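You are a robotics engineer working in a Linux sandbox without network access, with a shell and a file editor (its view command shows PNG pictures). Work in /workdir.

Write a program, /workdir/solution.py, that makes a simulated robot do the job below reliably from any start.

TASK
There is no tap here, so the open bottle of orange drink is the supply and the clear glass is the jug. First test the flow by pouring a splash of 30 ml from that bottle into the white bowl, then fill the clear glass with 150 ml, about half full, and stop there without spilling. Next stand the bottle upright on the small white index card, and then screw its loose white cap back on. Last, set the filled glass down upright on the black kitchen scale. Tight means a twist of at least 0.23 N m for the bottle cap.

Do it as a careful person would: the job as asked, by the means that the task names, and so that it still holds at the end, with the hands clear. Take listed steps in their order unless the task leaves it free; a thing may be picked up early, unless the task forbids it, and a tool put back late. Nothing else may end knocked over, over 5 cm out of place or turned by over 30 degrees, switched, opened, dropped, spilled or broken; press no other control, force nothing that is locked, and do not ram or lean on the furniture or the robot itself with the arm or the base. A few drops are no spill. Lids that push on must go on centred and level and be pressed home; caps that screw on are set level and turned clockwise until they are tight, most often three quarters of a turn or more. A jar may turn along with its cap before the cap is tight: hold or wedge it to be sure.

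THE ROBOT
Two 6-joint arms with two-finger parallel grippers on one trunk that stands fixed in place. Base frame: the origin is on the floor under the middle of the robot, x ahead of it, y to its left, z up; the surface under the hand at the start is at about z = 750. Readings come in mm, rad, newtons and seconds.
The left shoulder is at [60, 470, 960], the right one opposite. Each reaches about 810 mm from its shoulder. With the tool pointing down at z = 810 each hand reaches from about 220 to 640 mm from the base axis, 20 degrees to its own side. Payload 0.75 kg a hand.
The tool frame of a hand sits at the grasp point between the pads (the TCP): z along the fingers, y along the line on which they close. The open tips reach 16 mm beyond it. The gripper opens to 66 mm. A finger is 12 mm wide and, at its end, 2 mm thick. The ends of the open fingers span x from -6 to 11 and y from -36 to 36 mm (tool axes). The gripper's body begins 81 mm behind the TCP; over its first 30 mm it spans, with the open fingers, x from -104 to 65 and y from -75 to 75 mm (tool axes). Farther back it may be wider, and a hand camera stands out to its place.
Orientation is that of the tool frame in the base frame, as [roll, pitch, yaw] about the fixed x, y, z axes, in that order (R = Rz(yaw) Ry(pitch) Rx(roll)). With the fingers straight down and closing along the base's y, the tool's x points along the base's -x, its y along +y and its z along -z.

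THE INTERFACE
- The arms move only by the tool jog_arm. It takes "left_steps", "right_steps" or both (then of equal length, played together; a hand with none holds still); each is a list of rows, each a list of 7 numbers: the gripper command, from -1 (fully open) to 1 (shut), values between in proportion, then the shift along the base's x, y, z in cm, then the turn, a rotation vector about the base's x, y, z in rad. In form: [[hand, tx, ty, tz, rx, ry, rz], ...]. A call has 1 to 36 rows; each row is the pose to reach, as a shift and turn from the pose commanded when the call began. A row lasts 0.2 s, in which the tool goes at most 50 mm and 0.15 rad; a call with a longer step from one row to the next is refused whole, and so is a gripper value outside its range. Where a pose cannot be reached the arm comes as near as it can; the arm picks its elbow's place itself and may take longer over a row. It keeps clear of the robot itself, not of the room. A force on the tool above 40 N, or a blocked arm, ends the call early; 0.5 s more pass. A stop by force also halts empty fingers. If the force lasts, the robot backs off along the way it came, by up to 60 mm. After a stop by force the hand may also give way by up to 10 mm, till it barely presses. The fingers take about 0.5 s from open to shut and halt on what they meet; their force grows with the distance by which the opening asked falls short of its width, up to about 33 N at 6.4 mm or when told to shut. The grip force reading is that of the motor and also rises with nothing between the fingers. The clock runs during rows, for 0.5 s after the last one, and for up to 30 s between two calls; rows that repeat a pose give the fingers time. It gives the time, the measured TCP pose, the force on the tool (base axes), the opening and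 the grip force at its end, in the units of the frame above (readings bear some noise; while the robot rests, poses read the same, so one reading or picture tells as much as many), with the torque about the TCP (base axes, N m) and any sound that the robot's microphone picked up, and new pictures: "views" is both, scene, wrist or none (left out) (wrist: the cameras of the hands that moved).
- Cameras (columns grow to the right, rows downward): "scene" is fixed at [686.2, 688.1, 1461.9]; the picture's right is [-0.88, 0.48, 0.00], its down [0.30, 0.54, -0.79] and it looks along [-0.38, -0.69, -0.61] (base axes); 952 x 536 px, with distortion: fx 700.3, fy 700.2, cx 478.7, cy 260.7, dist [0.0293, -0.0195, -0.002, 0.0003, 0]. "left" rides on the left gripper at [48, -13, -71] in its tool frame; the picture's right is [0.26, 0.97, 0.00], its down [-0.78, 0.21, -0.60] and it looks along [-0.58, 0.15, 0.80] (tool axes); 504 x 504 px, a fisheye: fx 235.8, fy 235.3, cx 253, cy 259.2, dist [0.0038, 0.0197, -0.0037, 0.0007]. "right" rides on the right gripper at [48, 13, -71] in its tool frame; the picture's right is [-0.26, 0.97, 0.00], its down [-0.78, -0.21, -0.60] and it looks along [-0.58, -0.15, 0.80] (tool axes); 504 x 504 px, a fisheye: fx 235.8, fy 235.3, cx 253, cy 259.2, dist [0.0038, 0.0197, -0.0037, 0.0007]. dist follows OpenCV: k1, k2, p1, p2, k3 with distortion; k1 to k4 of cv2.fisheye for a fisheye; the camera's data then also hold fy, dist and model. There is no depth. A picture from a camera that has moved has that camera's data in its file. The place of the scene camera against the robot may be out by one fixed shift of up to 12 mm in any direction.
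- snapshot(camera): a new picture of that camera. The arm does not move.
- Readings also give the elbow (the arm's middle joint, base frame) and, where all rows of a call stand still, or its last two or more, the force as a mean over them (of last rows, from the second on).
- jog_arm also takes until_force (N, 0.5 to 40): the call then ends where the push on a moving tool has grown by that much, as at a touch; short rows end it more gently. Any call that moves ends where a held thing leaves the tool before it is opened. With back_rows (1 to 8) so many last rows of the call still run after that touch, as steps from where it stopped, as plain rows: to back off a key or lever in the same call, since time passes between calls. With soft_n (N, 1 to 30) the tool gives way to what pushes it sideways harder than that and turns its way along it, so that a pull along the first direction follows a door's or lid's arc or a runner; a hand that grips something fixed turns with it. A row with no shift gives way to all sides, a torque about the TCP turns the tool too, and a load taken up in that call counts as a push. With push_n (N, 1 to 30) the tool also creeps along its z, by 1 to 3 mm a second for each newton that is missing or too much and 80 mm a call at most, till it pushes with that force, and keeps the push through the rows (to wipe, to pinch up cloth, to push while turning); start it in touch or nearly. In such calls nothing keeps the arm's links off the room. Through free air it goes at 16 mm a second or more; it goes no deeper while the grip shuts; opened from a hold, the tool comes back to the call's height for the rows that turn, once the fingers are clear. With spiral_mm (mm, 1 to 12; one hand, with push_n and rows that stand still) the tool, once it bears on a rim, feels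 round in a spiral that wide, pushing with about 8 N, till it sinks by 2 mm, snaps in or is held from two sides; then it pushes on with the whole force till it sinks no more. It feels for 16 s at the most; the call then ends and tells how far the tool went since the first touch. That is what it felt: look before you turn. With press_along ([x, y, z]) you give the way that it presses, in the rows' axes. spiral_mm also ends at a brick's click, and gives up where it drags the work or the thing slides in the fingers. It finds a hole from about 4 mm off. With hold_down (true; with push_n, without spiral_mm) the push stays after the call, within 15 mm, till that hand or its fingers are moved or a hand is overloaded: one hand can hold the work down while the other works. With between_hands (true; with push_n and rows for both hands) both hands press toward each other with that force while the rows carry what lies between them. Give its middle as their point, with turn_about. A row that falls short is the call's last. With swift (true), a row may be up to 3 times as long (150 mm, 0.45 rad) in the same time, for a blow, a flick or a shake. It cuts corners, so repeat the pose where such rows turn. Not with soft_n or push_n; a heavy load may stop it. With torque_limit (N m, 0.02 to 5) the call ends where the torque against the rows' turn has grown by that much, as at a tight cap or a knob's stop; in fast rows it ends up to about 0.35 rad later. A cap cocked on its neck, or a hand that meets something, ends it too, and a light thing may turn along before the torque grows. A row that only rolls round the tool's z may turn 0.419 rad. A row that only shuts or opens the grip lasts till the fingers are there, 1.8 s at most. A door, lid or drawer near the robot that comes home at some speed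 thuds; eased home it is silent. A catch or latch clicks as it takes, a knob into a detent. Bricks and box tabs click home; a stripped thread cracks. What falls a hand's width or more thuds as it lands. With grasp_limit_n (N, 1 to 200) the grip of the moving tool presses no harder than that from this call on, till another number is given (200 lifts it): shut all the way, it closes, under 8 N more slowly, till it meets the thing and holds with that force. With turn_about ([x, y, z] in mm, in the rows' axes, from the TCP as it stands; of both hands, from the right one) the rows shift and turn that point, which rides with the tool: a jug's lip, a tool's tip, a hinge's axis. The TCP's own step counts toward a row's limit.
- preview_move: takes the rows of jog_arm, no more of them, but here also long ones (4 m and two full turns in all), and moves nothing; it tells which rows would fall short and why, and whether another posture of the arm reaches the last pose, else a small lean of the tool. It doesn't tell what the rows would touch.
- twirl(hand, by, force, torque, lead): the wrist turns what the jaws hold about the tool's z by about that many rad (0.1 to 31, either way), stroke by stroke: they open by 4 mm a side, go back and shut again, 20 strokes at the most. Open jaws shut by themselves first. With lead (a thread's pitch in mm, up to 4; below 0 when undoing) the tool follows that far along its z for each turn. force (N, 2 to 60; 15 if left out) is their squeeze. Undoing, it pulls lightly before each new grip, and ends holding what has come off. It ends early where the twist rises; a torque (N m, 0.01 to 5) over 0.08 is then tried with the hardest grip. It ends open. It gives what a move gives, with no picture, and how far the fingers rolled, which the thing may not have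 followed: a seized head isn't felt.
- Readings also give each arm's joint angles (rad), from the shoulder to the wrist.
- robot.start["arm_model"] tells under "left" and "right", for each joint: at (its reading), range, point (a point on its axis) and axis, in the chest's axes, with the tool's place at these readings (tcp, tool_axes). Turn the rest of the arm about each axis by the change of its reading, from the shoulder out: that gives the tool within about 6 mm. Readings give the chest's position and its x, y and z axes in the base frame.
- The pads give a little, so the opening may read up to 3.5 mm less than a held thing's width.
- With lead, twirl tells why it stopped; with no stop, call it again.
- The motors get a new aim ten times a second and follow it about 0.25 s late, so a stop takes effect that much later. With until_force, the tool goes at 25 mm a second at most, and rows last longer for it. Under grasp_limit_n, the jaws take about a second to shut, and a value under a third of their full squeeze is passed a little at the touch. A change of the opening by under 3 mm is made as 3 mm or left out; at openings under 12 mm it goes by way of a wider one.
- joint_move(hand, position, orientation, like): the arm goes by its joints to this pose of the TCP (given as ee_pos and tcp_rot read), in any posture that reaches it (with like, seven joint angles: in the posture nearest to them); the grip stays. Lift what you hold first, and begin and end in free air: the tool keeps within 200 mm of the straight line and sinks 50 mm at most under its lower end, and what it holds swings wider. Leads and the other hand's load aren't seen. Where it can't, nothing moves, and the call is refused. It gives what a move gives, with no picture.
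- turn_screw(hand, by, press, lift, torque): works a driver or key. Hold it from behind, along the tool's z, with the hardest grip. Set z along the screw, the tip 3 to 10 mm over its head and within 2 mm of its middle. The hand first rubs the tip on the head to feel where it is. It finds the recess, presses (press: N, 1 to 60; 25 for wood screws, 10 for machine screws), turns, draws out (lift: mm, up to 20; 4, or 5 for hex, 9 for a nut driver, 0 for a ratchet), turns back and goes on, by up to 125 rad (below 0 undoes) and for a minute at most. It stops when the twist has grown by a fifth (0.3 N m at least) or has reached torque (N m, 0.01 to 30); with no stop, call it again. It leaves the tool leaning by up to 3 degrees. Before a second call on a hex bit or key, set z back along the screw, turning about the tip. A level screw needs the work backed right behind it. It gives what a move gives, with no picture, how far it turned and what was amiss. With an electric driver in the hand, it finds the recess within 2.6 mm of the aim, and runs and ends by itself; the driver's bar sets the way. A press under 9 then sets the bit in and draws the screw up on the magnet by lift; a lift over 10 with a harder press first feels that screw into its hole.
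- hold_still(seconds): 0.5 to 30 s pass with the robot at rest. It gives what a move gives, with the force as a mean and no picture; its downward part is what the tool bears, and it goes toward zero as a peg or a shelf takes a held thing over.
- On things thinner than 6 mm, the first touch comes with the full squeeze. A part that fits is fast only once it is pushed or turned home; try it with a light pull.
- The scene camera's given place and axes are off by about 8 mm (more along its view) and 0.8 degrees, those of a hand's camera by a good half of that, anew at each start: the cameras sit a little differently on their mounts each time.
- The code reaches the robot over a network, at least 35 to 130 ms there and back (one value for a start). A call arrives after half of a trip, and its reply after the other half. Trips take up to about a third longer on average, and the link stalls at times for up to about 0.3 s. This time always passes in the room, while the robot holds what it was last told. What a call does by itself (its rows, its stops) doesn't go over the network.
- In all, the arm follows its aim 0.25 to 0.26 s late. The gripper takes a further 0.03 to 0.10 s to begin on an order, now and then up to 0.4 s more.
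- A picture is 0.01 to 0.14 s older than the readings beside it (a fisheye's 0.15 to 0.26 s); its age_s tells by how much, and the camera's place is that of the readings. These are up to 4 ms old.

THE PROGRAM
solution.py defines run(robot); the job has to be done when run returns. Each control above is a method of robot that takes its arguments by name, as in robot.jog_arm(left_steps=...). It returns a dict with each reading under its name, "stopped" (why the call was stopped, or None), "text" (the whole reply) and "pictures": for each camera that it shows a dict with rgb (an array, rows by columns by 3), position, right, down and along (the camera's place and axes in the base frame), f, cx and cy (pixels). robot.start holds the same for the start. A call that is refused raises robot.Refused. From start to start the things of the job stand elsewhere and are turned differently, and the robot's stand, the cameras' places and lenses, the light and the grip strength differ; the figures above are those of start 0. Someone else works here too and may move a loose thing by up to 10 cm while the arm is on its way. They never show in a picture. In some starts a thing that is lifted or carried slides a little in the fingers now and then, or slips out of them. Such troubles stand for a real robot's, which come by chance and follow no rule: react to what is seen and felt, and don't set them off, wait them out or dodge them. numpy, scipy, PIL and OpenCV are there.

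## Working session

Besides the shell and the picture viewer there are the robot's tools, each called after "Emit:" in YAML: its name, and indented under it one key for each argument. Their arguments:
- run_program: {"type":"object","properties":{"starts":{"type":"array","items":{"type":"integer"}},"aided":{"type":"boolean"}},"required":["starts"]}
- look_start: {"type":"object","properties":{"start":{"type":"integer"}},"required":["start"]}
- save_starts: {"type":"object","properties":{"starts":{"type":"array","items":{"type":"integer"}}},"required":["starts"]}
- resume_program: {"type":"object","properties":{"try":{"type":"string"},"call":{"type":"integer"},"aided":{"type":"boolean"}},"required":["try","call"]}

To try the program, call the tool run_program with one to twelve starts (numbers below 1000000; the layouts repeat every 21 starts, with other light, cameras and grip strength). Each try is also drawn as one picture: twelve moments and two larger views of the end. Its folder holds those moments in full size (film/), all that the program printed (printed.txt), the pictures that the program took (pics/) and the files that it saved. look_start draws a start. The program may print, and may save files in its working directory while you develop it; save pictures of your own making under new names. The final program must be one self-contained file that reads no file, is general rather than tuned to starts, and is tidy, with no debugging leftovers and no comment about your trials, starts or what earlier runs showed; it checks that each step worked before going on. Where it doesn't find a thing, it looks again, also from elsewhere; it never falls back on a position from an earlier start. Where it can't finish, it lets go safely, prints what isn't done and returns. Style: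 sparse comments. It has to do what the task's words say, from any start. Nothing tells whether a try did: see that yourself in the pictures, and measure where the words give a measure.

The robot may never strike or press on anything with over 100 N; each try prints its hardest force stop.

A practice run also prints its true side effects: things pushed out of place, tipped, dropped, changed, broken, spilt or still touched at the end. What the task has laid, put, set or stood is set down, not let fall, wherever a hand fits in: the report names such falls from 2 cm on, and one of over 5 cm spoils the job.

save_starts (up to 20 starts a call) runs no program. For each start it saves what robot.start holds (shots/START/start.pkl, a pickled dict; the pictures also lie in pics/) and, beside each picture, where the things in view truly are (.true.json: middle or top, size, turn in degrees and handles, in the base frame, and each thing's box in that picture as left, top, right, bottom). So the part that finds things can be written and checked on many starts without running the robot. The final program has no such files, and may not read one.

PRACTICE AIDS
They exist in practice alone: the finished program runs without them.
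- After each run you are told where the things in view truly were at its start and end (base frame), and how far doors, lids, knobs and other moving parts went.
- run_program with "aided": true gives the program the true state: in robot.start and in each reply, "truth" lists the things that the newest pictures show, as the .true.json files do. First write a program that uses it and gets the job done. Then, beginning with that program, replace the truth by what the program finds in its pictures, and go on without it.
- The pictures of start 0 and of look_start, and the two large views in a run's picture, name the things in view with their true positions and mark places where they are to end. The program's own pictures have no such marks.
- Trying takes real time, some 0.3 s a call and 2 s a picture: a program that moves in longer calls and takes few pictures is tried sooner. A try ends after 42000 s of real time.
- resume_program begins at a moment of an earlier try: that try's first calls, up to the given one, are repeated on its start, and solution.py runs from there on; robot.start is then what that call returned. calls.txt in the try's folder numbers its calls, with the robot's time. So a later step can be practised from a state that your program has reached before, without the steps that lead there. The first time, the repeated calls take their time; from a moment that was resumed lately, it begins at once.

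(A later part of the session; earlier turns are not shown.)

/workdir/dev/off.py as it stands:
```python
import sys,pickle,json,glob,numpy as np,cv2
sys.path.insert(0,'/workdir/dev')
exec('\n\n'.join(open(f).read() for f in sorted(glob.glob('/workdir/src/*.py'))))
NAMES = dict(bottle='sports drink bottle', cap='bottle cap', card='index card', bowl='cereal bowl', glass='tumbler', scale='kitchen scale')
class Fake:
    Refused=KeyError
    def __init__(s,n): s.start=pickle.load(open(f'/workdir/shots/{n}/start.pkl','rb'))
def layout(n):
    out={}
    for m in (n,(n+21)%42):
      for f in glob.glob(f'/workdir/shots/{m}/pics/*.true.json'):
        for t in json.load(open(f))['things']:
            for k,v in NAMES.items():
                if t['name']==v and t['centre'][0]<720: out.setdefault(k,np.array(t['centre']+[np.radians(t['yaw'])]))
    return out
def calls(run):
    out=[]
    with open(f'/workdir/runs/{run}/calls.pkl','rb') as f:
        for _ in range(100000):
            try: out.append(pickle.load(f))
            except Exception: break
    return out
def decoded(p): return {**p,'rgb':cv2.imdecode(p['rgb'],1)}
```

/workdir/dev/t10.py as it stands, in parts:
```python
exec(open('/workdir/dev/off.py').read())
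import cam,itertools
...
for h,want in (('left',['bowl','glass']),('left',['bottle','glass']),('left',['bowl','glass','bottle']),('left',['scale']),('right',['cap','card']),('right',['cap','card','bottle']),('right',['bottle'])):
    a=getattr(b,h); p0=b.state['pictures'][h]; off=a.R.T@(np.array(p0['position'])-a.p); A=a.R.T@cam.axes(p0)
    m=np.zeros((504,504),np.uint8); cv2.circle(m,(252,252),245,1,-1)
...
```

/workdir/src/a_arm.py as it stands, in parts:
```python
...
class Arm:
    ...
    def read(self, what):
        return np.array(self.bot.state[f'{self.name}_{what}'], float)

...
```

Emit:
run_program:
  starts: [0,1,2,3,4,5,6,7,8,9,10,11]
  aided: true

```text
start 0: the program ran to its end; ended at 110 s after 68 calls; force stops 0; side effects: none; picture: runs/014_start0/film.png
truly, at the start (base frame, mm): sports drink bottle middle [488.0, 10.0, 852.0], turned -11.0 degrees; cereal bowl middle [384.0, 306.0, 784.0], turned 13.0 degrees; tumbler middle [500.0, 110.0, 796.0], turned 180.0 degrees; index card middle [471.0, -206.0, 751.0], turned 90.0 degrees; kitchen scale middle [314.0, 36.0, 759.0], turned 92.0 degrees; bottle cap middle [380.0, -90.0, 757.0], turned -90.0 degrees; kitchen scale tare button middle [398.0, 94.0, 769.0], slid to -0.0 (shut 0.0, open 2.0)
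truly, at the end (base frame, mm): sports drink bottle middle [488.0, 10.0, 852.0], turned -11.0 degrees; cereal bowl middle [384.0, 306.0, 784.0], turned 13.0 degrees; tumbler middle [500.0, 110.0, 796.0], turned 180.0 degrees; index card middle [471.0, -206.0, 751.0], turned 90.0 degrees; kitchen scale middle [314.0, 36.0, 759.0], turned 92.0 degrees; shaker lid middle [626.0, 286.0, 831.0], turned -52.0 degrees; pepper dial middle [626.0, 286.0, 830.0], turned to 90.0 degrees (shut 0.0, open 90.0); paracord offcut middle [521.0, -406.0, 752.0]; shaker lid middle [656.0, 248.0, 831.0], turned -70.0 degrees; salt dial middle [657.0, 248.0, 830.0], turned to 0.0 degrees (shut 0.0, open 90.0); pepper shaker middle [626.0, 286.0, 791.0], turned -52.0 degrees; salt shaker middle [656.0, 248.0, 791.0], turned -70.0 degrees; black plunger middle [574.0, -621.0, 756.0], slid to -0.0 (shut 0.0, open 4.0); cord lock middle [585.0, -619.0, 756.0], turned -75.0 degrees; paracord middle [603.0, -265.0, 753.0]; paracord middle [580.0, 203.0, 753.0]
truly, parts that move: kitchen scale tare button slides from 0 (shut) to 2 (open) mm: -0 at the start, -0 to -0 on the way, -0 at the end; pepper dial turns from 0 (shut) to 90 (open) degrees: 90 at the start, 90 to 90 on the way, 90 at the end; salt dial turns from 0 (shut) to 90 (open) degrees: 0 at the start, 0 to 0 on the way, 0 at the end; gas lever slides from 0 (shut) to 3 (open) mm: -0 at the start, -0 to -0 on the way, -0 at the end; right sunglasses arm turns from 0 (shut) to 90 (open) degrees: 0 at the start, 0 to 0 on the way, 0 at the end; spark wheel turns from 0 (shut) to 360 (open) degrees: 0 at the start, 0 to 0 on the way, 0 at the end; left sunglasses arm turns from 0 (shut) to 82 (open) degrees: -0 at the start, -0 to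 -0 on the way, -0 at the end; black plunger slides from 0 (shut) to 4 (open) mm: -0 at the start, -0 to -0 on the way, -0 at the end

start 1: the program ran to its end; ended at 114 s after 69 calls; force stops 0; side effects: none; picture: runs/014_start1/film.png
truly, at the start (base frame, mm): sports drink bottle middle [504.0, -92.0, 852.0], turned 81.0 degrees; cereal bowl middle [391.0, 302.0, 784.0], turned -125.0 degrees; tumbler middle [512.0, 10.0, 796.0], turned -7.0 degrees; index card middle [480.0, -200.0, 751.0], turned -90.0 degrees; kitchen scale middle [332.0, 57.0, 759.0], turned -7.0 degrees; bottle cap middle [380.0, -140.0, 757.0], turned -90.0 degrees; kitchen scale tare button middle [377.0, -35.0, 769.0], slid to -0.0 (shut 0.0, open 2.0)
truly, at the end (base frame, mm): sports drink bottle middle [504.0, -92.0, 852.0], turned 81.0 degrees; cereal bowl middle [391.0, 302.0, 784.0], turned -125.0 degrees; tumbler middle [512.0, 10.0, 796.0], turned -7.0 degrees; index card middle [480.0, -200.0, 751.0], turned -90.0 degrees; kitchen scale middle [332.0, 57.0, 759.0], turned -7.0 degrees; paracord offcut middle [521.0, -456.0, 752.0]; paracord offcut middle [516.0, 526.0, 752.0]; shaker lid middle [627.0, 235.0, 831.0], turned -52.0 degrees; pepper dial middle [626.0, 236.0, 830.0], turned to 90.0 degrees (shut 0.0, open 90.0); paracord middle [603.0, -315.0, 753.0]; pepper shaker middle [627.0, 235.0, 791.0], turned -52.0 degrees; shaker lid middle [656.0, 198.0, 831.0], turned -70.0 degrees; salt dial middle [657.0, 198.0, 830.0], turned to 0.0 degrees (shut 0.0, open 90.0); candle lid middle [750.0, -400.0, 791.0], turned -90.0 degrees; cord lock middle [585.0, -669.0, 756.0], turned -75.0 degrees; salt shaker middle [656.0, 198.0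, 791.0], turned -70.0 degrees
truly, parts that move: kitchen scale tare button slides from 0 (shut) to 2 (open) mm: -0 at the start, -0 to -0 on the way, -0 at the end; pepper dial turns from 0 (shut) to 90 (open) degrees: 90 at the start, 90 to 90 on the way, 90 at the end; salt dial turns from 0 (shut) to 90 (open) degrees: 0 at the start, 0 to 0 on the way, 0 at the end; right sunglasses arm turns from 0 (shut) to 90 (open) degrees: 0 at the start, 0 to 0 on the way, 0 at the end; left sunglasses arm turns from 0 (shut) to 82 (open) degrees: -0 at the start, -0 to -0 on the way, -0 at the end; spark wheel turns from 0 (shut) to 360 (open) degrees: 0 at the start, 0 to 0 on the way, 0 at the end

start 2: the program ran to its end; ended at 113 s after 65 calls; force stops 0; side effects: none; picture: runs/014_start2/film.png
truly, at the start (base frame, mm): sports drink bottle middle [493.0, -27.0, 852.0], turned 30.0 degrees; cereal bowl middle [347.0, 347.0, 784.0], turned -168.0 degrees; tumbler middle [488.0, 177.0, 796.0], turned -16.0 degrees; index card middle [496.0, -176.0, 751.0], turned -75.0 degrees; kitchen scale middle [340.0, 73.0, 759.0], turned 0.0 degrees; bottle cap middle [380.0, -90.0, 757.0], turned -90.0 degrees; kitchen scale tare button middle [395.0, -13.0, 769.0], slid to -0.0 (shut 0.0, open 2.0)
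truly, at the end (base frame, mm): sports drink bottle middle [493.0, -27.0, 852.0], turned 30.0 degrees; cereal bowl middle [347.0, 347.0, 784.0], turned -168.0 degrees; tumbler middle [488.0, 177.0, 796.0], turned -16.0 degrees; index card middle [496.0, -176.0, 751.0], turned -75.0 degrees; kitchen scale middle [340.0, 73.0, 759.0], turned 0.0 degrees; shaker lid middle [626.0, 286.0, 831.0], turned -52.0 degrees; pepper dial middle [626.0, 286.0, 830.0], turned to 90.0 degrees (shut 0.0, open 90.0); paracord offcut middle [521.0, -406.0, 752.0]; shaker lid middle [656.0, 248.0, 831.0], turned -70.0 degrees; salt dial middle [657.0, 248.0, 830.0], turned to 0.0 degrees (shut 0.0, open 90.0); pepper shaker middle [626.0, 286.0, 791.0], turned -52.0 degrees; salt shaker middle [656.0, 248.0, 791.0], turned -70.0 degrees; black plunger middle [574.0, -621.0, 756.0], slid to -0.0 (shut 0.0, open 4.0); cord lock middle [585.0, -619.0, 756.0], turned -75.0 degrees; paracord middle [603.0, -265.0, 753.0]; paracord middle [580.0, 203.0, 753.0]
truly, parts that move: kitchen scale tare button slides from 0 (shut) to 2 (open) mm: -0 at the start, -0 to -0 on the way, -0 at the end; pepper dial turns from 0 (shut) to 90 (open) degrees: 90 at the start, 90 to 90 on the way, 90 at the end; salt dial turns from 0 (shut) to 90 (open) degrees: 0 at the start, 0 to 0 on the way, 0 at the end; gas lever slides from 0 (shut) to 3 (open) mm: -0 at the start, -0 to -0 on the way, -0 at the end; spark wheel turns from 0 (shut) to 360 (open) degrees: 0 at the start, 0 to 0 on the way, 0 at the end; right sunglasses arm turns from 0 (shut) to 90 (open) degrees: 0 at the start, 0 to 0 on the way, 0 at the end; left sunglasses arm turns from 0 (shut) to 82 (open) degrees: -0 at the start, -0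 to -0 on the way, -0 at the end; black plunger slides from 0 (shut) to 4 (open) mm: -0 at the start, -0 to -0 on the way, -0 at the end

start 3: the program ran to its end; ended at 112 s after 66 calls; force stops 0; side effects: none; picture: runs/014_start3/film.png
truly, at the start (base frame, mm): sports drink bottle middle [539.0, 12.0, 852.0], turned -9.0 degrees; cereal bowl middle [369.0, 358.0, 784.0], turned 36.0 degrees; tumbler middle [536.0, 209.0, 796.0], turned -169.0 degrees; index card middle [527.0, -141.0, 751.0], turned 92.0 degrees; kitchen scale middle [365.0, 120.0, 759.0], turned -90.0 degrees; kitchen scale tare button middle [279.0, 65.0, 769.0], slid to -0.0 (shut 0.0, open 2.0); cord lock middle [635.0, -569.0, 756.0], turned -75.0 degrees; bottle cap middle [430.0, -40.0, 757.0], turned -90.0 degrees
truly, at the end (base frame, mm): sports drink bottle middle [539.0, 12.0, 852.0], turned -9.0 degrees; cereal bowl middle [369.0, 358.0, 784.0], turned 36.0 degrees; tumbler middle [536.0, 209.0, 796.0], turned -169.0 degrees; index card middle [527.0, -141.0, 751.0], turned 92.0 degrees; kitchen scale middle [365.0, 120.0, 759.0], turned -90.0 degrees; shaker lid middle [677.0, 335.0, 831.0], turned -52.0 degrees; pepper dial middle [676.0, 336.0, 830.0], turned to 90.0 degrees (shut 0.0, open 90.0); paracord offcut middle [571.0, -356.0, 752.0]; shaker lid middle [706.0, 298.0, 831.0], turned -70.0 degrees; salt dial middle [707.0, 298.0, 830.0], turned to 0.0 degrees (shut 0.0, open 90.0); pepper shaker middle [677.0, 335.0, 791.0], turned -52.0 degrees; paracord offcut middle [566.0, 626.0, 752.0]; cord lock middle [635.0, -569.0, 756.0], turned -75.0 degrees; salt shaker middle [706.0, 298.0, 791.0], turned -70.0 degrees; paracord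 middle [630.0, 253.0, 753.0]
truly, parts that move: kitchen scale tare button slides from 0 (shut) to 2 (open) mm: -0 at the start, -0 to -0 on the way, -0 at the end; pepper dial turns from 0 (shut) to 90 (open) degrees: 90 at the start, 90 to 90 on the way, 90 at the end; salt dial turns from 0 (shut) to 90 (open) degrees: 0 at the start, 0 to 0 on the way, 0 at the end; right sunglasses arm turns from 0 (shut) to 90 (open) degrees: 0 at the start, 0 to 0 on the way, 0 at the end; left sunglasses arm turns from 0 (shut) to 82 (open) degrees: -0 at the start, -0 to -0 on the way, -0 at the end

start 4: the program ran to its end; ended at 109 s after 67 calls; force stops 0; side effects: none; picture: runs/014_start4/film.png
truly, at the start (base frame, mm): sports drink bottle middle [561.0, -68.0, 852.0], turned 3.0 degrees; cereal bowl middle [474.0, 212.0, 784.0], turned -2.0 degrees; tumbler middle [552.0, 79.0, 796.0], turned -87.0 degrees; index card middle [545.0, -216.0, 751.0], turned 94.0 degrees; kitchen scale middle [365.0, 20.0, 759.0], turned -90.0 degrees; kitchen scale tare button middle [279.0, -35.0, 769.0], slid to -0.0 (shut 0.0, open 2.0); bottle cap middle [430.0, -140.0, 757.0], turned -90.0 degrees
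truly, at the end (base frame, mm): sports drink bottle middle [553.0, -64.0, 852.0], turned 0.0 degrees; cereal bowl middle [474.0, 212.0, 784.0], turned -2.0 degrees; tumbler middle [552.0, 79.0, 796.0], turned -87.0 degrees; index card middle [545.0, -216.0, 751.0], turned 94.0 degrees; kitchen scale middle [365.0, 20.0, 759.0], turned -90.0 degrees; paracord offcut middle [571.0, -456.0, 752.0]; paracord offcut middle [566.0, 526.0, 752.0]; shaker lid middle [676.0, 236.0, 831.0], turned -52.0 degrees; pepper dial middle [676.0, 236.0, 830.0], turned to 90.0 degrees (shut 0.0, open 90.0); paracord middle [653.0, -315.0, 753.0]; pepper shaker middle [676.0, 236.0, 791.0], turned -52.0 degrees; shaker lid middle [706.0, 198.0, 831.0], turned -70.0 degrees; salt dial middle [707.0, 198.0, 830.0], turned to 0.0 degrees (shut 0.0, open 90.0)
truly, parts that move: kitchen scale tare button slides from 0 (shut) to 2 (open) mm: -0 at the start, -0 to -0 on the way, -0 at the end; pepper dial turns from 0 (shut) to 90 (open) degrees: 90 at the start, 90 to 90 on the way, 90 at the end; salt dial turns from 0 (shut) to 90 (open) degrees: 0 at the start, 0 to 0 on the way, 0 at the end; right sunglasses arm turns from 0 (shut) to 90 (open) degrees: 0 at the start, 0 to 0 on the way, 0 at the end; spark wheel turns from 0 (shut) to 360 (open) degrees: 0 at the start, 0 to 0 on the way, 0 at the end; left sunglasses arm turns from 0 (shut) to 82 (open) degrees: -0 at the start, -0 to -0 on the way, -0 at the end

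start 5: the program ran to its end; ended at 111 s after 67 calls; force stops 0; side effects: none; picture: runs/014_start5/film.png
truly, at the start (base frame, mm): sports drink bottle middle [505.0, -25.0, 852.0], turned -94.0 degrees; cereal bowl middle [436.0, 287.0, 784.0], turned 77.0 degrees; tumbler middle [481.0, 66.0, 796.0], turned 179.0 degrees; index card middle [501.0, -176.0, 751.0], turned -88.0 degrees; kitchen scale middle [289.0, 66.0, 759.0], turned 177.0 degrees; bottle cap middle [380.0, -90.0, 757.0], turned -90.0 degrees; kitchen scale tare button middle [239.0, 155.0, 769.0], slid to -0.0 (shut 0.0, open 2.0); shaker lid middle [626.0, 286.0, 831.0], turned -52.0 degrees; pepper dial middle [626.0, 286.0, 830.0], turned to 90.0 degrees (shut 0.0, open 90.0); paracord middle [580.0, 203.0, 753.0]; paracord middle [603.0, -265.0, 753.0]; shaker lid middle [656.0, 248.0, 831.0], turned -70.0 degrees; salt dial middle [657.0, 248.0, 830.0], turned to 0.0 degrees (shut 0.0, open 90.0); paracord offcut middle [521.0, -406.0, 752.0]
truly, at the end (base frame, mm): sports drink bottle middle [505.0, -25.0, 852.0], turned -94.0 degrees; cereal bowl middle [436.0, 287.0, 784.0], turned 77.0 degrees; tumbler middle [481.0, 66.0, 796.0], turned 179.0 degrees; index card middle [501.0, -176.0, 751.0], turned -88.0 degrees; kitchen scale middle [289.0, 66.0, 759.0], turned 177.0 degrees; shaker lid middle [626.0, 286.0, 831.0], turned -52.0 degrees; pepper dial middle [626.0, 286.0, 830.0], turned to 90.0 degrees (shut 0.0, open 90.0); paracord offcut middle [521.0, -406.0, 752.0]; paracord offcut middle [516.0, 576.0, 752.0]; shaker lid middle [656.0, 248.0, 831.0], turned -70.0 degrees; salt dial middle [657.0, 248.0, 830.0], turned to 0.0 degrees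 (shut 0.0, open 90.0); pepper shaker middle [626.0, 286.0, 791.0], turned -52.0 degrees; salt shaker middle [656.0, 248.0, 791.0], turned -70.0 degrees; cord lock middle [585.0, -619.0, 756.0], turned -75.0 degrees; paracord middle [603.0, -265.0, 753.0]; paracord middle [580.0, 203.0, 753.0]
truly, parts that move: kitchen scale tare button slides from 0 (shut) to 2 (open) mm: -0 at the start, -0 to -0 on the way, -0 at the end; pepper dial turns from 0 (shut) to 90 (open) degrees: 90 at the start, 90 to 90 on the way, 90 at the end; salt dial turns from 0 (shut) to 90 (open) degrees: 0 at the start, 0 to 0 on the way, 0 at the end; gas lever slides from 0 (shut) to 3 (open) mm: -0 at the start, -0 to -0 on the way, -0 at the end; right sunglasses arm turns from 0 (shut) to 90 (open) degrees: 0 at the start, 0 to 0 on the way, 0 at the end; spark wheel turns from 0 (shut) to 360 (open) degrees: 0 at the start, 0 to 0 on the way, 0 at the end; left sunglasses arm turns from 0 (shut) to 82 (open) degrees: -0 at the start, -0 to -0 on the way, -0 at the end

start 6: the program ran to its end; ended at 113 s after 68 calls; force stops 0; side effects: none; picture: runs/014_start6/film.png
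truly, at the start (base frame, mm): sports drink bottle middle [482.0, -35.0, 852.0], turned -169.0 degrees; cereal bowl middle [385.0, 287.0, 784.0], turned 4.0 degrees; tumbler middle [487.0, 79.0, 796.0], turned -84.0 degrees; index card middle [476.0, -203.0, 751.0], turned -16.0 degrees; kitchen scale middle [315.0, 70.0, 759.0], turned -90.0 degrees; kitchen scale tare button middle [229.0, 15.0, 769.0], slid to -0.0 (shut 0.0, open 2.0); bottle cap middle [380.0, -90.0, 757.0], turned -90.0 degrees; paracord middle [580.0, 203.0, 753.0]; shaker lid middle [627.0, 285.0, 831.0], turned -52.0 degrees; pepper dial middle [626.0, 286.0, 830.0], turned to 90.0 degrees (shut 0.0, open 90.0); shaker lid middle [656.0, 248.0, 831.0], turned -70.0 degrees; salt dial middle [657.0, 248.0, 830.0], turned to 0.0 degrees (shut 0.0, open 90.0); pepper shaker middle [627.0, 285.0, 791.0], turned -52.0 degrees; salt shaker middle [656.0, 248.0, 791.0], turned -70.0 degrees
truly, at the end (base frame, mm): sports drink bottle middle [482.0, -35.0, 852.0], turned -169.0 degrees; cereal bowl middle [385.0, 287.0, 784.0], turned 4.0 degrees; tumbler middle [487.0, 79.0, 796.0], turned -84.0 degrees; index card middle [476.0, -203.0, 751.0], turned -16.0 degrees; kitchen scale middle [315.0, 70.0, 759.0], turned -90.0 degrees; shaker lid middle [627.0, 285.0, 831.0], turned -52.0 degrees; pepper dial middle [626.0, 286.0, 830.0], turned to 90.0 degrees (shut 0.0, open 90.0); paracord offcut middle [521.0, -406.0, 752.0]; paracord offcut middle [516.0, 576.0, 752.0]; shaker lid middle [656.0, 248.0, 831.0], turned -70.0 degrees; salt dial middle [657.0, 248.0, 830.0], turned to 0.0 degrees (shut 0.0, open 90.0); pepper shaker middle [627.0, 285.0, 791.0], turned -52.0 degrees; salt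 shaker middle [656.0, 248.0, 791.0], turned -70.0 degrees; cord lock middle [585.0, -619.0, 756.0], turned -75.0 degrees; paracord middle [603.0, -265.0, 753.0]; paracord middle [580.0, 203.0, 753.0]
truly, parts that move: kitchen scale tare button slides from 0 (shut) to 2 (open) mm: -0 at the start, -0 to -0 on the way, -0 at the end; pepper dial turns from 0 (shut) to 90 (open) degrees: 90 at the start, 90 to 90 on the way, 90 at the end; salt dial turns from 0 (shut) to 90 (open) degrees: 0 at the start, 0 to 0 on the way, 0 at the end; right sunglasses arm turns from 0 (shut) to 90 (open) degrees: 0 at the start, 0 to 0 on the way, 0 at the end; left sunglasses arm turns from 0 (shut) to 82 (open) degrees: -0 at the start, -0 to -0 on the way, -0 at the end

start 7: the program ran to its end; ended at 109 s after 65 calls; force stops 0; side effects: none; picture: runs/014_start7/film.png
truly, at the start (base frame, mm): sports drink bottle middle [543.0, 34.0, 852.0], turned 25.0 degrees; cereal bowl middle [447.0, 344.0, 784.0], turned -22.0 degrees; tumbler middle [543.0, 183.0, 796.0], turned 89.0 degrees; index card middle [532.0, -135.0, 751.0], turned 3.0 degrees; kitchen scale middle [345.0, 102.0, 759.0], turned 84.0 degrees; kitchen scale tare button middle [436.0, 147.0, 769.0], slid to -0.0 (shut 0.0, open 2.0); black plunger middle [624.0, -571.0, 756.0], slid to -0.0 (shut 0.0, open 4.0); cord lock middle [635.0, -569.0, 756.0], turned -75.0 degrees; bottle cap middle [430.0, -40.0, 757.0], turned -90.0 degrees
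truly, at the end (base frame, mm): sports drink bottle middle [543.0, 34.0, 852.0], turned 25.0 degrees; cereal bowl middle [447.0, 344.0, 784.0], turned -22.0 degrees; tumbler middle [543.0, 183.0, 796.0], turned 89.0 degrees; index card middle [532.0, -135.0, 751.0], turned 3.0 degrees; kitchen scale middle [345.0, 102.0, 759.0], turned 84.0 degrees; shaker lid middle [676.0, 336.0, 831.0], turned -52.0 degrees; pepper dial middle [676.0, 336.0, 830.0], turned to 90.0 degrees (shut 0.0, open 90.0); paracord offcut middle [571.0, -356.0, 752.0]; shaker lid middle [706.0, 298.0, 831.0], turned -70.0 degrees; salt dial middle [707.0, 298.0, 830.0], turned to 0.0 degrees (shut 0.0, open 90.0); pepper shaker middle [676.0, 336.0, 791.0], turned -52.0 degrees; paracord offcut middle [566.0, 626.0, 752.0]; cord lock middle [635.0, -569.0, 756.0], turned -75.0 degrees; salt shaker middle [706.0, 298.0, 791.0], turned -70.0 degrees; paracord middle [630.0, 253.0, 753.0]; kitchen scale tare button middle [436.0, 147.0, 769.0], slid to -0.0 (shut 0.0, open 2.0)
truly, parts that move: kitchen scale tare button slides from 0 (shut) to 2 (open) mm: -0 at the start, -0 to -0 on the way, -0 at the end; black plunger slides from 0 (shut) to 4 (open) mm: -0 at the start, -0 to -0 on the way, -0 at the end; pepper dial turns from 0 (shut) to 90 (open) degrees: 90 at the start, 90 to 90 on the way, 90 at the end; salt dial turns from 0 (shut) to 90 (open) degrees: 0 at the start, 0 to 0 on the way, 0 at the end; right sunglasses arm turns from 0 (shut) to 90 (open) degrees: 0 at the start, 0 to 0 on the way, 0 at the end; left sunglasses arm turns from 0 (shut) to 82 (open) degrees: -0 at the start, -0 to -0 on the way, -0 at the end

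start 8: the program ran to its end; ended at 112 s after 66 calls; force stops 0; side effects: none; picture: runs/014_start8/film.png
truly, at the start (base frame, mm): sports drink bottle middle [499.0, -95.0, 852.0], turned 1.0 degrees; cereal bowl middle [391.0, 320.0, 784.0], turned -108.0 degrees; tumbler middle [497.0, 17.0, 796.0], turned 162.0 degrees; index card middle [480.0, -200.0, 751.0], turned -90.0 degrees; kitchen scale middle [333.0, 32.0, 759.0], turned -4.0 degrees; bottle cap middle [380.0, -140.0, 757.0], turned -90.0 degrees; kitchen scale tare button middle [382.0, -58.0, 769.0], slid to -0.0 (shut 0.0, open 2.0); shaker lid middle [627.0, 235.0, 831.0], turned -52.0 degrees; pepper dial middle [626.0, 236.0, 830.0], turned to 90.0 degrees (shut 0.0, open 90.0); paracord middle [580.0, 153.0, 753.0]; shaker lid middle [656.0, 198.0, 831.0], turned -70.0 degrees; salt dial middle [657.0, 198.0, 830.0], turned to 0.0 degrees (shut 0.0, open 90.0); pepper shaker middle [627.0, 235.0, 791.0], turned -52.0 degrees; salt shaker middle [656.0, 198.0, 791.0], turned -70.0 degrees
truly, at the end (base frame, mm): sports drink bottle middle [499.0, -95.0, 852.0], turned 1.0 degrees; cereal bowl middle [391.0, 320.0, 784.0], turned -108.0 degrees; tumbler middle [497.0, 17.0, 796.0], turned 162.0 degrees; index card middle [480.0, -200.0, 751.0], turned -90.0 degrees; kitchen scale middle [333.0, 32.0, 759.0], turned -4.0 degrees; paracord offcut middle [521.0, -456.0, 752.0]; shaker lid middle [627.0, 235.0, 831.0], turned -52.0 degrees; pepper dial middle [626.0, 236.0, 830.0], turned to 90.0 degrees (shut 0.0, open 90.0); paracord middle [603.0, -315.0, 753.0]; pepper shaker middle [627.0, 235.0, 791.0], turned -52.0 degrees; shaker lid middle [656.0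, 198.0, 831.0], turned -70.0 degrees; salt dial middle [657.0, 198.0, 830.0], turned to 0.0 degrees (shut 0.0, open 90.0); candle lid middle [750.0, -400.0, 791.0], turned -90.0 degrees; black plunger middle [574.0, -672.0, 756.0], slid to -0.0 (shut 0.0, open 4.0); cord lock middle [585.0, -669.0, 756.0], turned -75.0 degrees; beaded sleeve middle [675.0, -251.0, 758.0], turned 130.0 degrees
truly, parts that move: kitchen scale tare button slides from 0 (shut) to 2 (open) mm: -0 at the start, -0 to -0 on the way, -0 at the end; pepper dial turns from 0 (shut) to 90 (open) degrees: 90 at the start, 90 to 90 on the way, 90 at the end; salt dial turns from 0 (shut) to 90 (open) degrees: 0 at the start, 0 to 0 on the way, 0 at the end; right sunglasses arm turns from 0 (shut) to 90 (open) degrees: 0 at the start, 0 to 0 on the way, 0 at the end; gas lever slides from 0 (shut) to 3 (open) mm: -0 at the start, -0 to -0 on the way, -0 at the end; spark wheel turns from 0 (shut) to 360 (open) degrees: 0 at the start, 0 to 0 on the way, 0 at the end; left sunglasses arm turns from 0 (shut) to 82 (open) degrees: -0 at the start, -0 to -0 on the way, -0 at the end; black plunger slides from 0 (shut) to 4 (open) mm: -0 at the start, -0 to -0 on the way, -0 at the end

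start 9: the program ran to its end; ended at 105 s after 65 calls; force stops 0; side effects: none; picture: runs/014_start9/film.png
truly, at the start (base frame, mm): sports drink bottle middle [560.0, -40.0, 852.0], turned -90.0 degrees; cereal bowl middle [528.0, 340.0, 784.0], turned 87.0 degrees; tumbler middle [532.0, 61.0, 796.0], turned 6.0 degrees; index card middle [547.0, -183.0, 751.0], turned 100.0 degrees; kitchen scale middle [350.0, 84.0, 759.0], turned 160.0 degrees; kitchen scale tare button middle [328.0, 184.0, 769.0], slid to -0.0 (shut 0.0, open 2.0); bottle cap middle [430.0, -90.0, 757.0], turned -90.0 degrees
truly, at the end (base frame, mm): sports drink bottle middle [560.0, -40.0, 852.0], turned -90.0 degrees; cereal bowl middle [528.0, 340.0, 784.0], turned 87.0 degrees; tumbler middle [532.0, 61.0, 796.0], turned 6.0 degrees; index card middle [547.0, -183.0, 751.0], turned 100.0 degrees; kitchen scale middle [350.0, 84.0, 759.0], turned 160.0 degrees; paracord offcut middle [571.0, -406.0, 752.0]; shaker lid middle [677.0, 285.0, 831.0], turned -52.0 degrees; pepper dial middle [676.0, 286.0, 830.0], turned to 90.0 degrees (shut 0.0, open 90.0); paracord offcut middle [566.0, 576.0, 752.0]; shaker lid middle [706.0, 248.0, 831.0], turned -70.0 degrees; pepper shaker middle [677.0, 285.0, 791.0], turned -52.0 degrees; salt dial middle [707.0, 248.0, 830.0], turned to 0.0 degrees (shut 0.0, open 90.0); kitchen scale tare button middle [328.0, 184.0, 769.0], slid to -0.0 (shut 0.0, open 2.0); cord lock middle [635.0, -619.0, 756.0], turned -75.0 degrees; paracord middle [653.0, -265.0, 753.0]
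truly, parts that move: kitchen scale tare button slides from 0 (shut) to 2 (open) mm: -0 at the start, -0 to -0 on the way, -0 at the end; pepper dial turns from 0 (shut) to 90 (open) degrees: 90 at the start, 90 to 90 on the way, 90 at the end; salt dial turns from 0 (shut) to 90 (open) degrees: 0 at the start, 0 to 0 on the way, 0 at the end; right sunglasses arm turns from 0 (shut) to 90 (open) degrees: 0 at the start, 0 to 0 on the way, 0 at the end; left sunglasses arm turns from 0 (shut) to 82 (open) degrees: -0 at the start, -0 to -0 on the way, -0 at the end

start 10: the program ran to its end; ended at 112 s after 69 calls; force stops 0; side effects: none; picture: runs/014_start10/film.png
truly, at the start (base frame, mm): sports drink bottle middle [545.0, -39.0, 852.0], turned 24.0 degrees; cereal bowl middle [463.0, 281.0, 784.0], turned -96.0 degrees; tumbler middle [523.0, 130.0, 796.0], turned -39.0 degrees; index card middle [530.0, -150.0, 751.0], turned -90.0 degrees; kitchen scale middle [340.0, 67.0, 759.0], turned 3.0 degrees; kitchen scale tare button middle [399.0, -16.0, 769.0], slid to -0.0 (shut 0.0, open 2.0); cord lock middle [635.0, -619.0, 756.0], turned -75.0 degrees
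truly, at the end (base frame, mm): sports drink bottle middle [545.0, -39.0, 852.0], turned 24.0 degrees; cereal bowl middle [463.0, 281.0, 784.0], turned -96.0 degrees; tumbler middle [523.0, 130.0, 796.0], turned -39.0 degrees; index card middle [530.0, -150.0, 751.0], turned -90.0 degrees; kitchen scale middle [340.0, 67.0, 759.0], turned 3.0 degrees; shaker lid middle [676.0, 286.0, 831.0], turned -52.0 degrees; paracord offcut middle [571.0, -406.0, 752.0]; pepper dial middle [676.0, 286.0, 830.0], turned to 90.0 degrees (shut 0.0, open 90.0); paracord offcut middle [566.0, 576.0, 752.0]; shaker lid middle [706.0, 248.0, 831.0], turned -70.0 degrees; pepper shaker middle [676.0, 286.0, 791.0], turned -52.0 degrees; salt dial middle [707.0, 248.0, 830.0], turned to 0.0 degrees (shut 0.0, open 90.0); black plunger middle [624.0, -621.0, 756.0], slid to -0.0 (shut 0.0, open 4.0); cord lock middle [635.0, -619.0, 756.0], turned -75.0 degrees
truly, parts that move: kitchen scale tare button slides from 0 (shut) to 2 (open) mm: -0 at the start, -0 to -0 on the way, -0 at the end; pepper dial turns from 0 (shut) to 90 (open) degrees: 90 at the start, 90 to 90 on the way, 90 at the end; salt dial turns from 0 (shut) to 90 (open) degrees: 0 at the start, 0 to 0 on the way, 0 at the end; right sunglasses arm turns from 0 (shut) to 90 (open) degrees: 0 at the start, 0 to 0 on the way, 0 at the end; left sunglasses arm turns from 0 (shut) to 82 (open) degrees: -0 at the start, -0 to -0 on the way, -0 at the end; black plunger slides from 0 (shut) to 4 (open) mm: -0 at the start, -0 to -0 on the way, -0 at the end

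start 11: the program ran to its end; ended at 111 s after 66 calls; force stops 0; side effects: none; picture: runs/014_start11/film.png
truly, at the start (base frame, mm): sports drink bottle middle [554.0, -6.0, 852.0], turned -169.0 degrees; cereal bowl middle [488.0, 333.0, 784.0], turned -19.0 degrees; tumbler middle [540.0, 90.0, 796.0], turned -90.0 degrees; index card middle [553.0, -183.0, 751.0], turned -96.0 degrees; kitchen scale middle [386.0, 69.0, 759.0], turned 171.0 degrees; kitchen scale tare button middle [344.0, 162.0, 769.0], slid to -0.0 (shut 0.0, open 2.0); bottle cap middle [430.0, -90.0, 757.0], turned -90.0 degrees; shaker lid middle [676.0, 286.0, 831.0], turned -52.0 degrees; pepper dial middle [676.0, 286.0, 830.0], turned to 90.0 degrees (shut 0.0, open 90.0); paracord middle [630.0, 203.0, 753.0]; shaker lid middle [706.0, 248.0, 831.0], turned -70.0 degrees; salt dial middle [707.0, 248.0, 830.0], turned to 0.0 degrees (shut 0.0, open 90.0); pepper shaker middle [676.0, 286.0, 791.0], turned -52.0 degrees; salt shaker middle [706.0, 248.0, 791.0], turned -70.0 degrees
truly, at the end (base frame, mm): sports drink bottle middle [554.0, -6.0, 852.0], turned -169.0 degrees; cereal bowl middle [488.0, 333.0, 784.0], turned -19.0 degrees; tumbler middle [540.0, 90.0, 796.0], turned -90.0 degrees; index card middle [553.0, -183.0, 751.0], turned -96.0 degrees; kitchen scale middle [386.0, 69.0, 759.0], turned 171.0 degrees; shaker lid middle [676.0, 286.0, 831.0], turned -52.0 degrees; pepper dial middle [676.0, 286.0, 830.0], turned to 90.0 degrees (shut 0.0, open 90.0); paracord offcut middle [571.0, -406.0, 752.0]; paracord offcut middle [566.0, 576.0, 752.0]; shaker lid middle [706.0, 248.0, 831.0], turned -70.0 degrees; pepper shaker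 middle [676.0, 286.0, 791.0], turned -52.0 degrees; salt dial middle [707.0, 248.0, 830.0], turned to 0.0 degrees (shut 0.0, open 90.0); kitchen scale tare button middle [344.0, 162.0, 769.0], slid to -0.0 (shut 0.0, open 2.0); cord lock middle [635.0, -619.0, 756.0], turned -75.0 degrees
truly, parts that move: kitchen scale tare button slides from 0 (shut) to 2 (open) mm: -0 at the start, -0 to -0 on the way, -0 at the end; pepper dial turns from 0 (shut) to 90 (open) degrees: 90 at the start, 90 to 90 on the way, 90 at the end; salt dial turns from 0 (shut) to 90 (open) degrees: 0 at the start, 0 to 0 on the way, 0 at the end; right sunglasses arm turns from 0 (shut) to 90 (open) degrees: 0 at the start, 0 to 0 on the way, 0 at the end; spark wheel turns from 0 (shut) to 360 (open) degrees: 0 at the start, 0 to 0 on the way, 0 at the end; left sunglasses arm turns from 0 (shut) to 82 (open) degrees: -0 at the start, -0 to -0 on the way, -0 at the end
```

```bash
cd /workdir; cat runs/014_start4/log.txt | cut -c1-150; cat > dev/sheet.py <<'E'
# usage: sheet.py out scale cols run:tag,tag ...   (tag '*' = all)
exec(open('/workdir/dev/off.py').read())
out,sc,cols=sys.argv[1],float(sys.argv[2]),int(sys.argv[3]); ims=[]
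for a in sys.argv[4:]:
    pat,tags=a.split(':')
    for run in sorted(glob.glob('/workdir/runs/'+pat),key=lambda s:int(s.split('start')[-1])):
        run=run.split('/')[-1]
        for i,e in enumerate(calls(run)):
            for c,p in e['pictures'].items():
                if tags=='*' or e['tag'] in tags.split(',') or str(i) in tags.split(','):
                    im=decoded(p)['rgb'][:,:,::-1]; im=cv2.resize(im,(int(504*sc),int(504*sc)),interpolation=cv2.INTER_AREA if sc<1 else cv2.INTER_CUBIC)
                    cv2.putText(im,f"{run.split('start')[-1]} {e['tag']} #{i}",(3,14),0,.5,(0,255,255),1); ims.append(im)
while len(ims)%cols: ims.append(np.zeros_like(ims[0]))
cv2.imwrite(out,np.vstack([np.hstack(ims[i:i+cols]) for i in range(0,len(ims),cols)]))
E
python3 dev/sheet.py view/m.jpg 0.75 5 '014_start4:*'
```

```text
over 1.6 l [ 263.9  118.6 1117.3] F [2, -2, 0] Tz -0.01 g 66.0 
over 1.6 r [ 313.7 -165.6 1060.5] F [5, 7, 3] Tz 0.04 g 66.0 
L1 5.6 err [-0.4  0.9  4.8] [-0.4 -0.9  0.3] reach 501.78 F [ 15.8 -10.    9.3]
R1 8.1 err [ 1.  -1.9  5. ] [ 0.4 -0.5 -0.1] reach 478.37 F [11.1 12.6  7.6]
R2 10.4 err [-0.2  0.8 -1.7] [ 0.  -0.2  0.1] reach 502.46 F [-14.2  -7.2 -10.7]
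bottle[561,-68,852]y3t0 cap[430,-140,757]y-90t0 card[545,-216,751]y94t0 bowl[474,212,784]y-2t0 glass[552,79,796]y-87t0 scale[365,20,759]y-90t0
cap1 14.7 err [2.2 2.  0.4] [-0.  -0.1 -0. ] reach 500.54 F [-14.7 -12.   -1.1]
cap2 16.4 err [2.  0.9 2.2] [ 0.5 -0.3 -0. ] reach 454.82 F [4.6 2.7 5.6]
card1 23.1 err [ 3.6 -0.   3.5] [ 0.3 -1.  -0.1] reach 505.26 F [-7.5 -2.9  2.7]
RT1 33.4 err [ 0.1 -1.7 -4.7] [-0.5  0.3 -0.2] reach 421.08 F [-0.5 -0.8  4.5]
RT2 35.1 err [0.9 0.8 1.6] [ 0.3 -0.1  0.2] reach 456.77 F [-10.3 -13.9   4.5]
L2 47.0 err [-0.4 -0.9 -1.1] [ 0.4  0.1 -0.1] reach 515.2 F [-14.6  10.6  -8.8]
L3 48.7 err [-1.   1.7  2.2] [-0.1 -0.1  0.1] reach 447.56 F [ 12.  -10.9   6.7]
LT1 57.8 err [ 0.4 -0.1 -5. ] [0.4 0.3 0. ] reach 451.75 F [-8.5 12.8  5. ]
LT2 59.3 err [-1.3  2.3 -1.2] [0.3 0.1 0.3] reach 504.75 F [-10.8  17.4   5.3]
LT3 61.6 err [-0.6 -1.9  1.8] [-0.  -0.6 -0.4] reach 544.16 F [-11.8  13.9   5.9]
bowl1 75.0 err [-0.3 -1.8  0.8] [-0.4  0.1 -0.4] reach 326.31 F [ 3.1 -1.5  4.2]
bowl2 77.0 err [ 1.2 -1.5  1.7] [-0.2 -0.2  0.2] reach 343.21 F [-4.4  9.1  5.7]
glass1 81.8 err [ 0.7  1.3 -2.9] [0.2 0.4 0.1] reach 472.34 F [-12.3  15.3   2. ]
glass2 83.7 err [ 0.5 -0.6  0.5] [ 0.1 -0.2 -0.4] reach 476.7 F [-10.3  15.7   4.8]
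pinch1 99.2 err [ 0.6  1.7 -0.5] [0.4 0.3 0.2] reach 510.66 F [ 0.1 -0.9  5.9]
scale1 103.7 err [ 2.7 -0.9  1.5] [-0.4 -0.4  0.3] reach 524.17 F [-7.6 12.  -1.6]
bottle[553,-64,852]y0t0 cap[430,-140,757]y-90t0 card[545,-216,751]y94t0 bowl[474,212,784]y-2t0 glass[552,79,796]y-87t0 scale[365,20,759]y-90t0
real minutes 2.03
```

View /workdir/view/m.jpg

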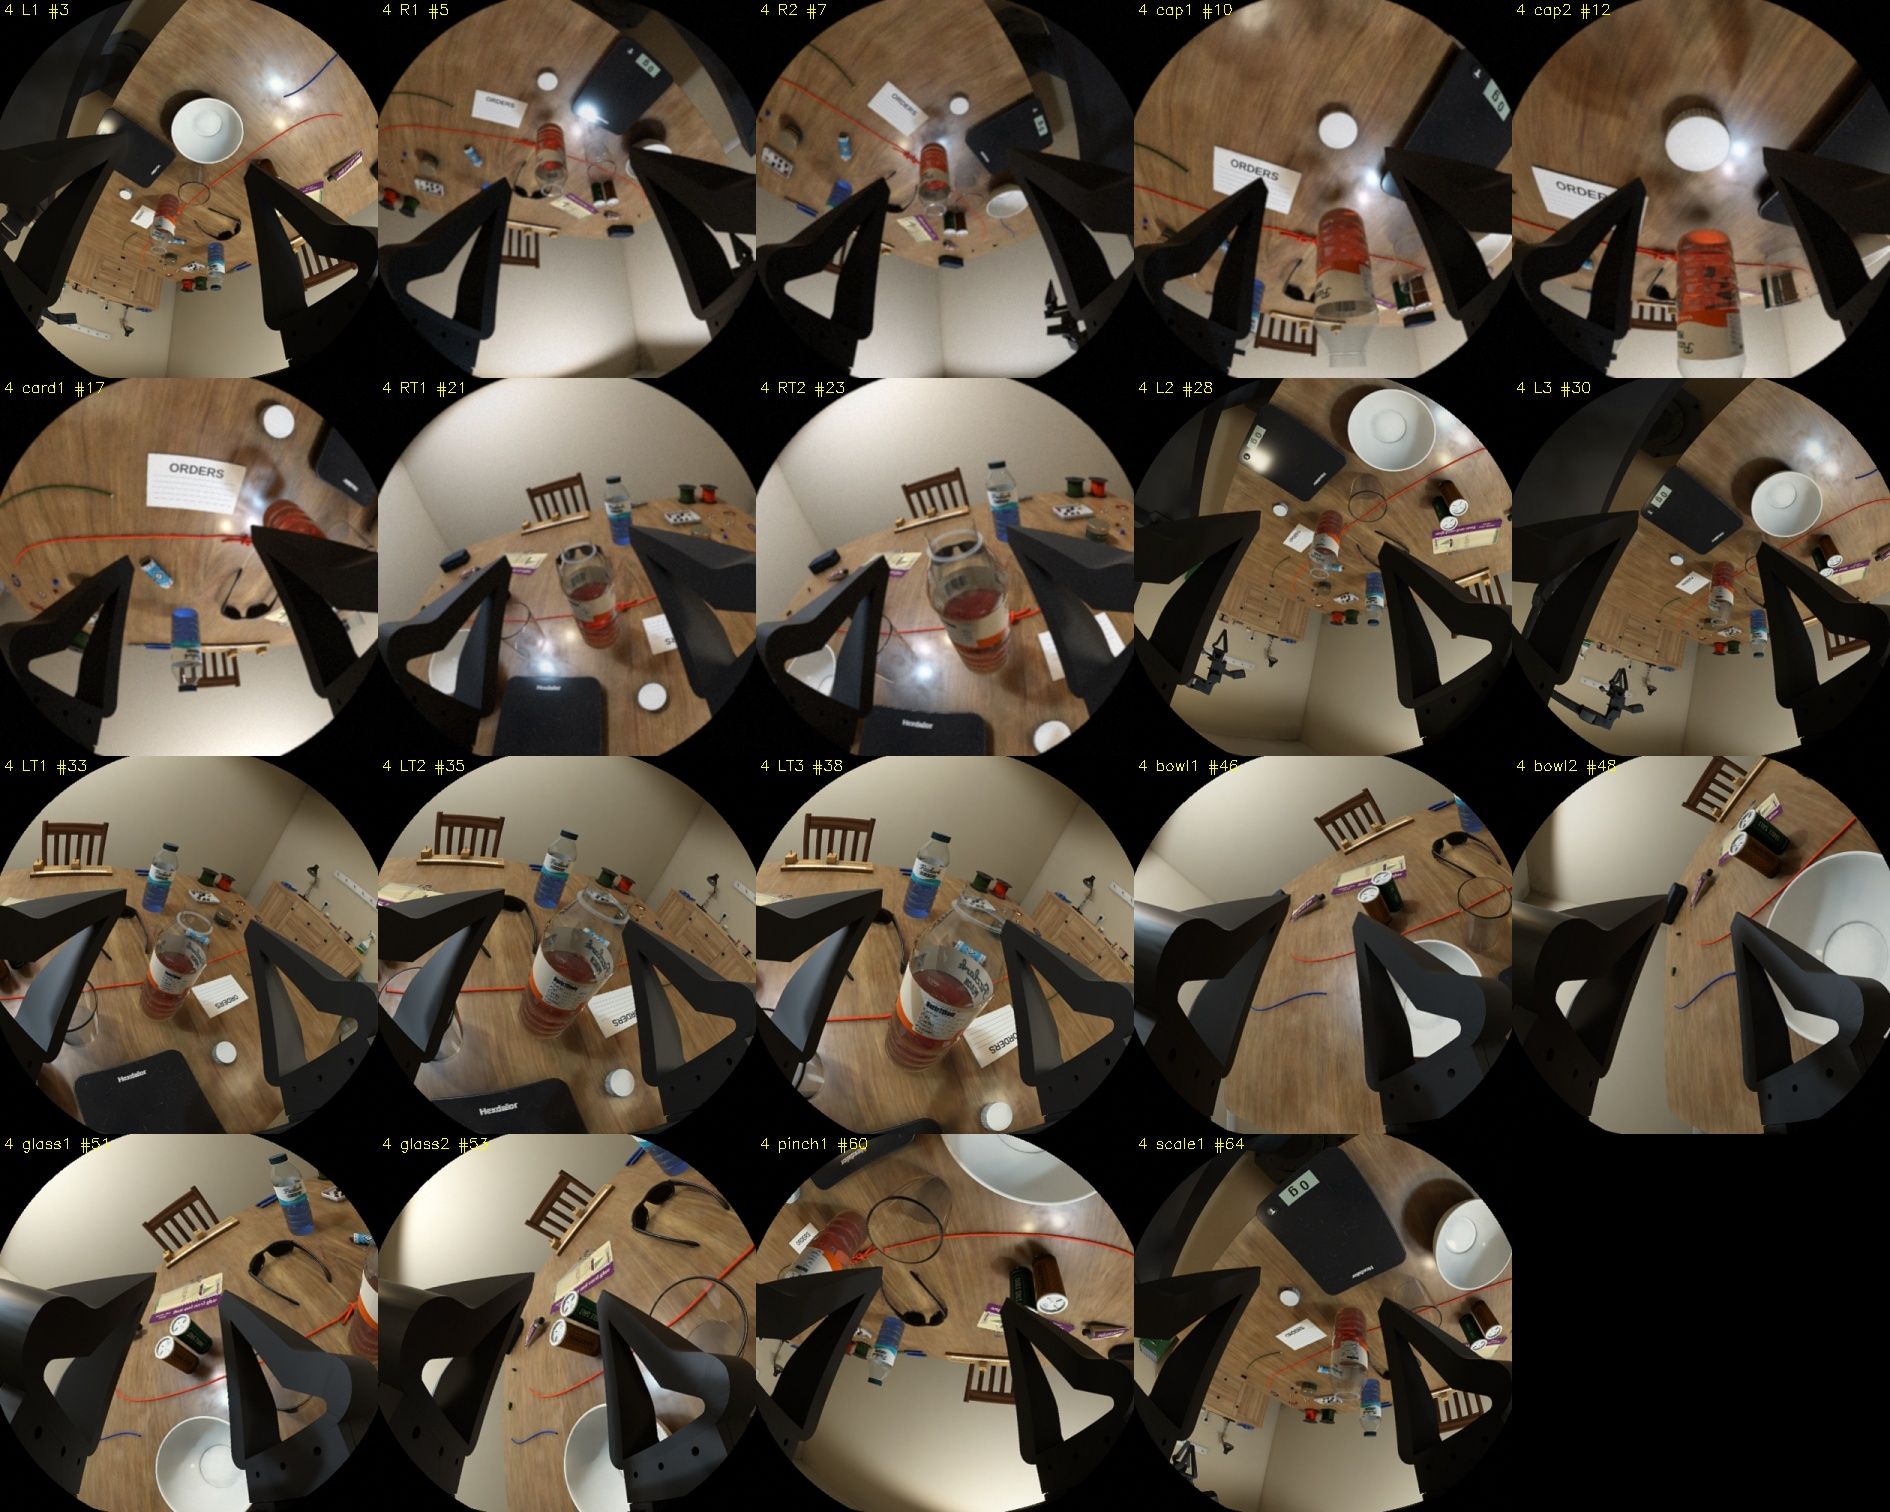

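```bash
cd /workdir; python3 dev/sheet.py view/m.jpg 0.95 4 '014_*:L2'; python3 dev/sheet.py view/m2.jpg 0.95 4 '014_*:LT2'
```

```text
(no output)
```

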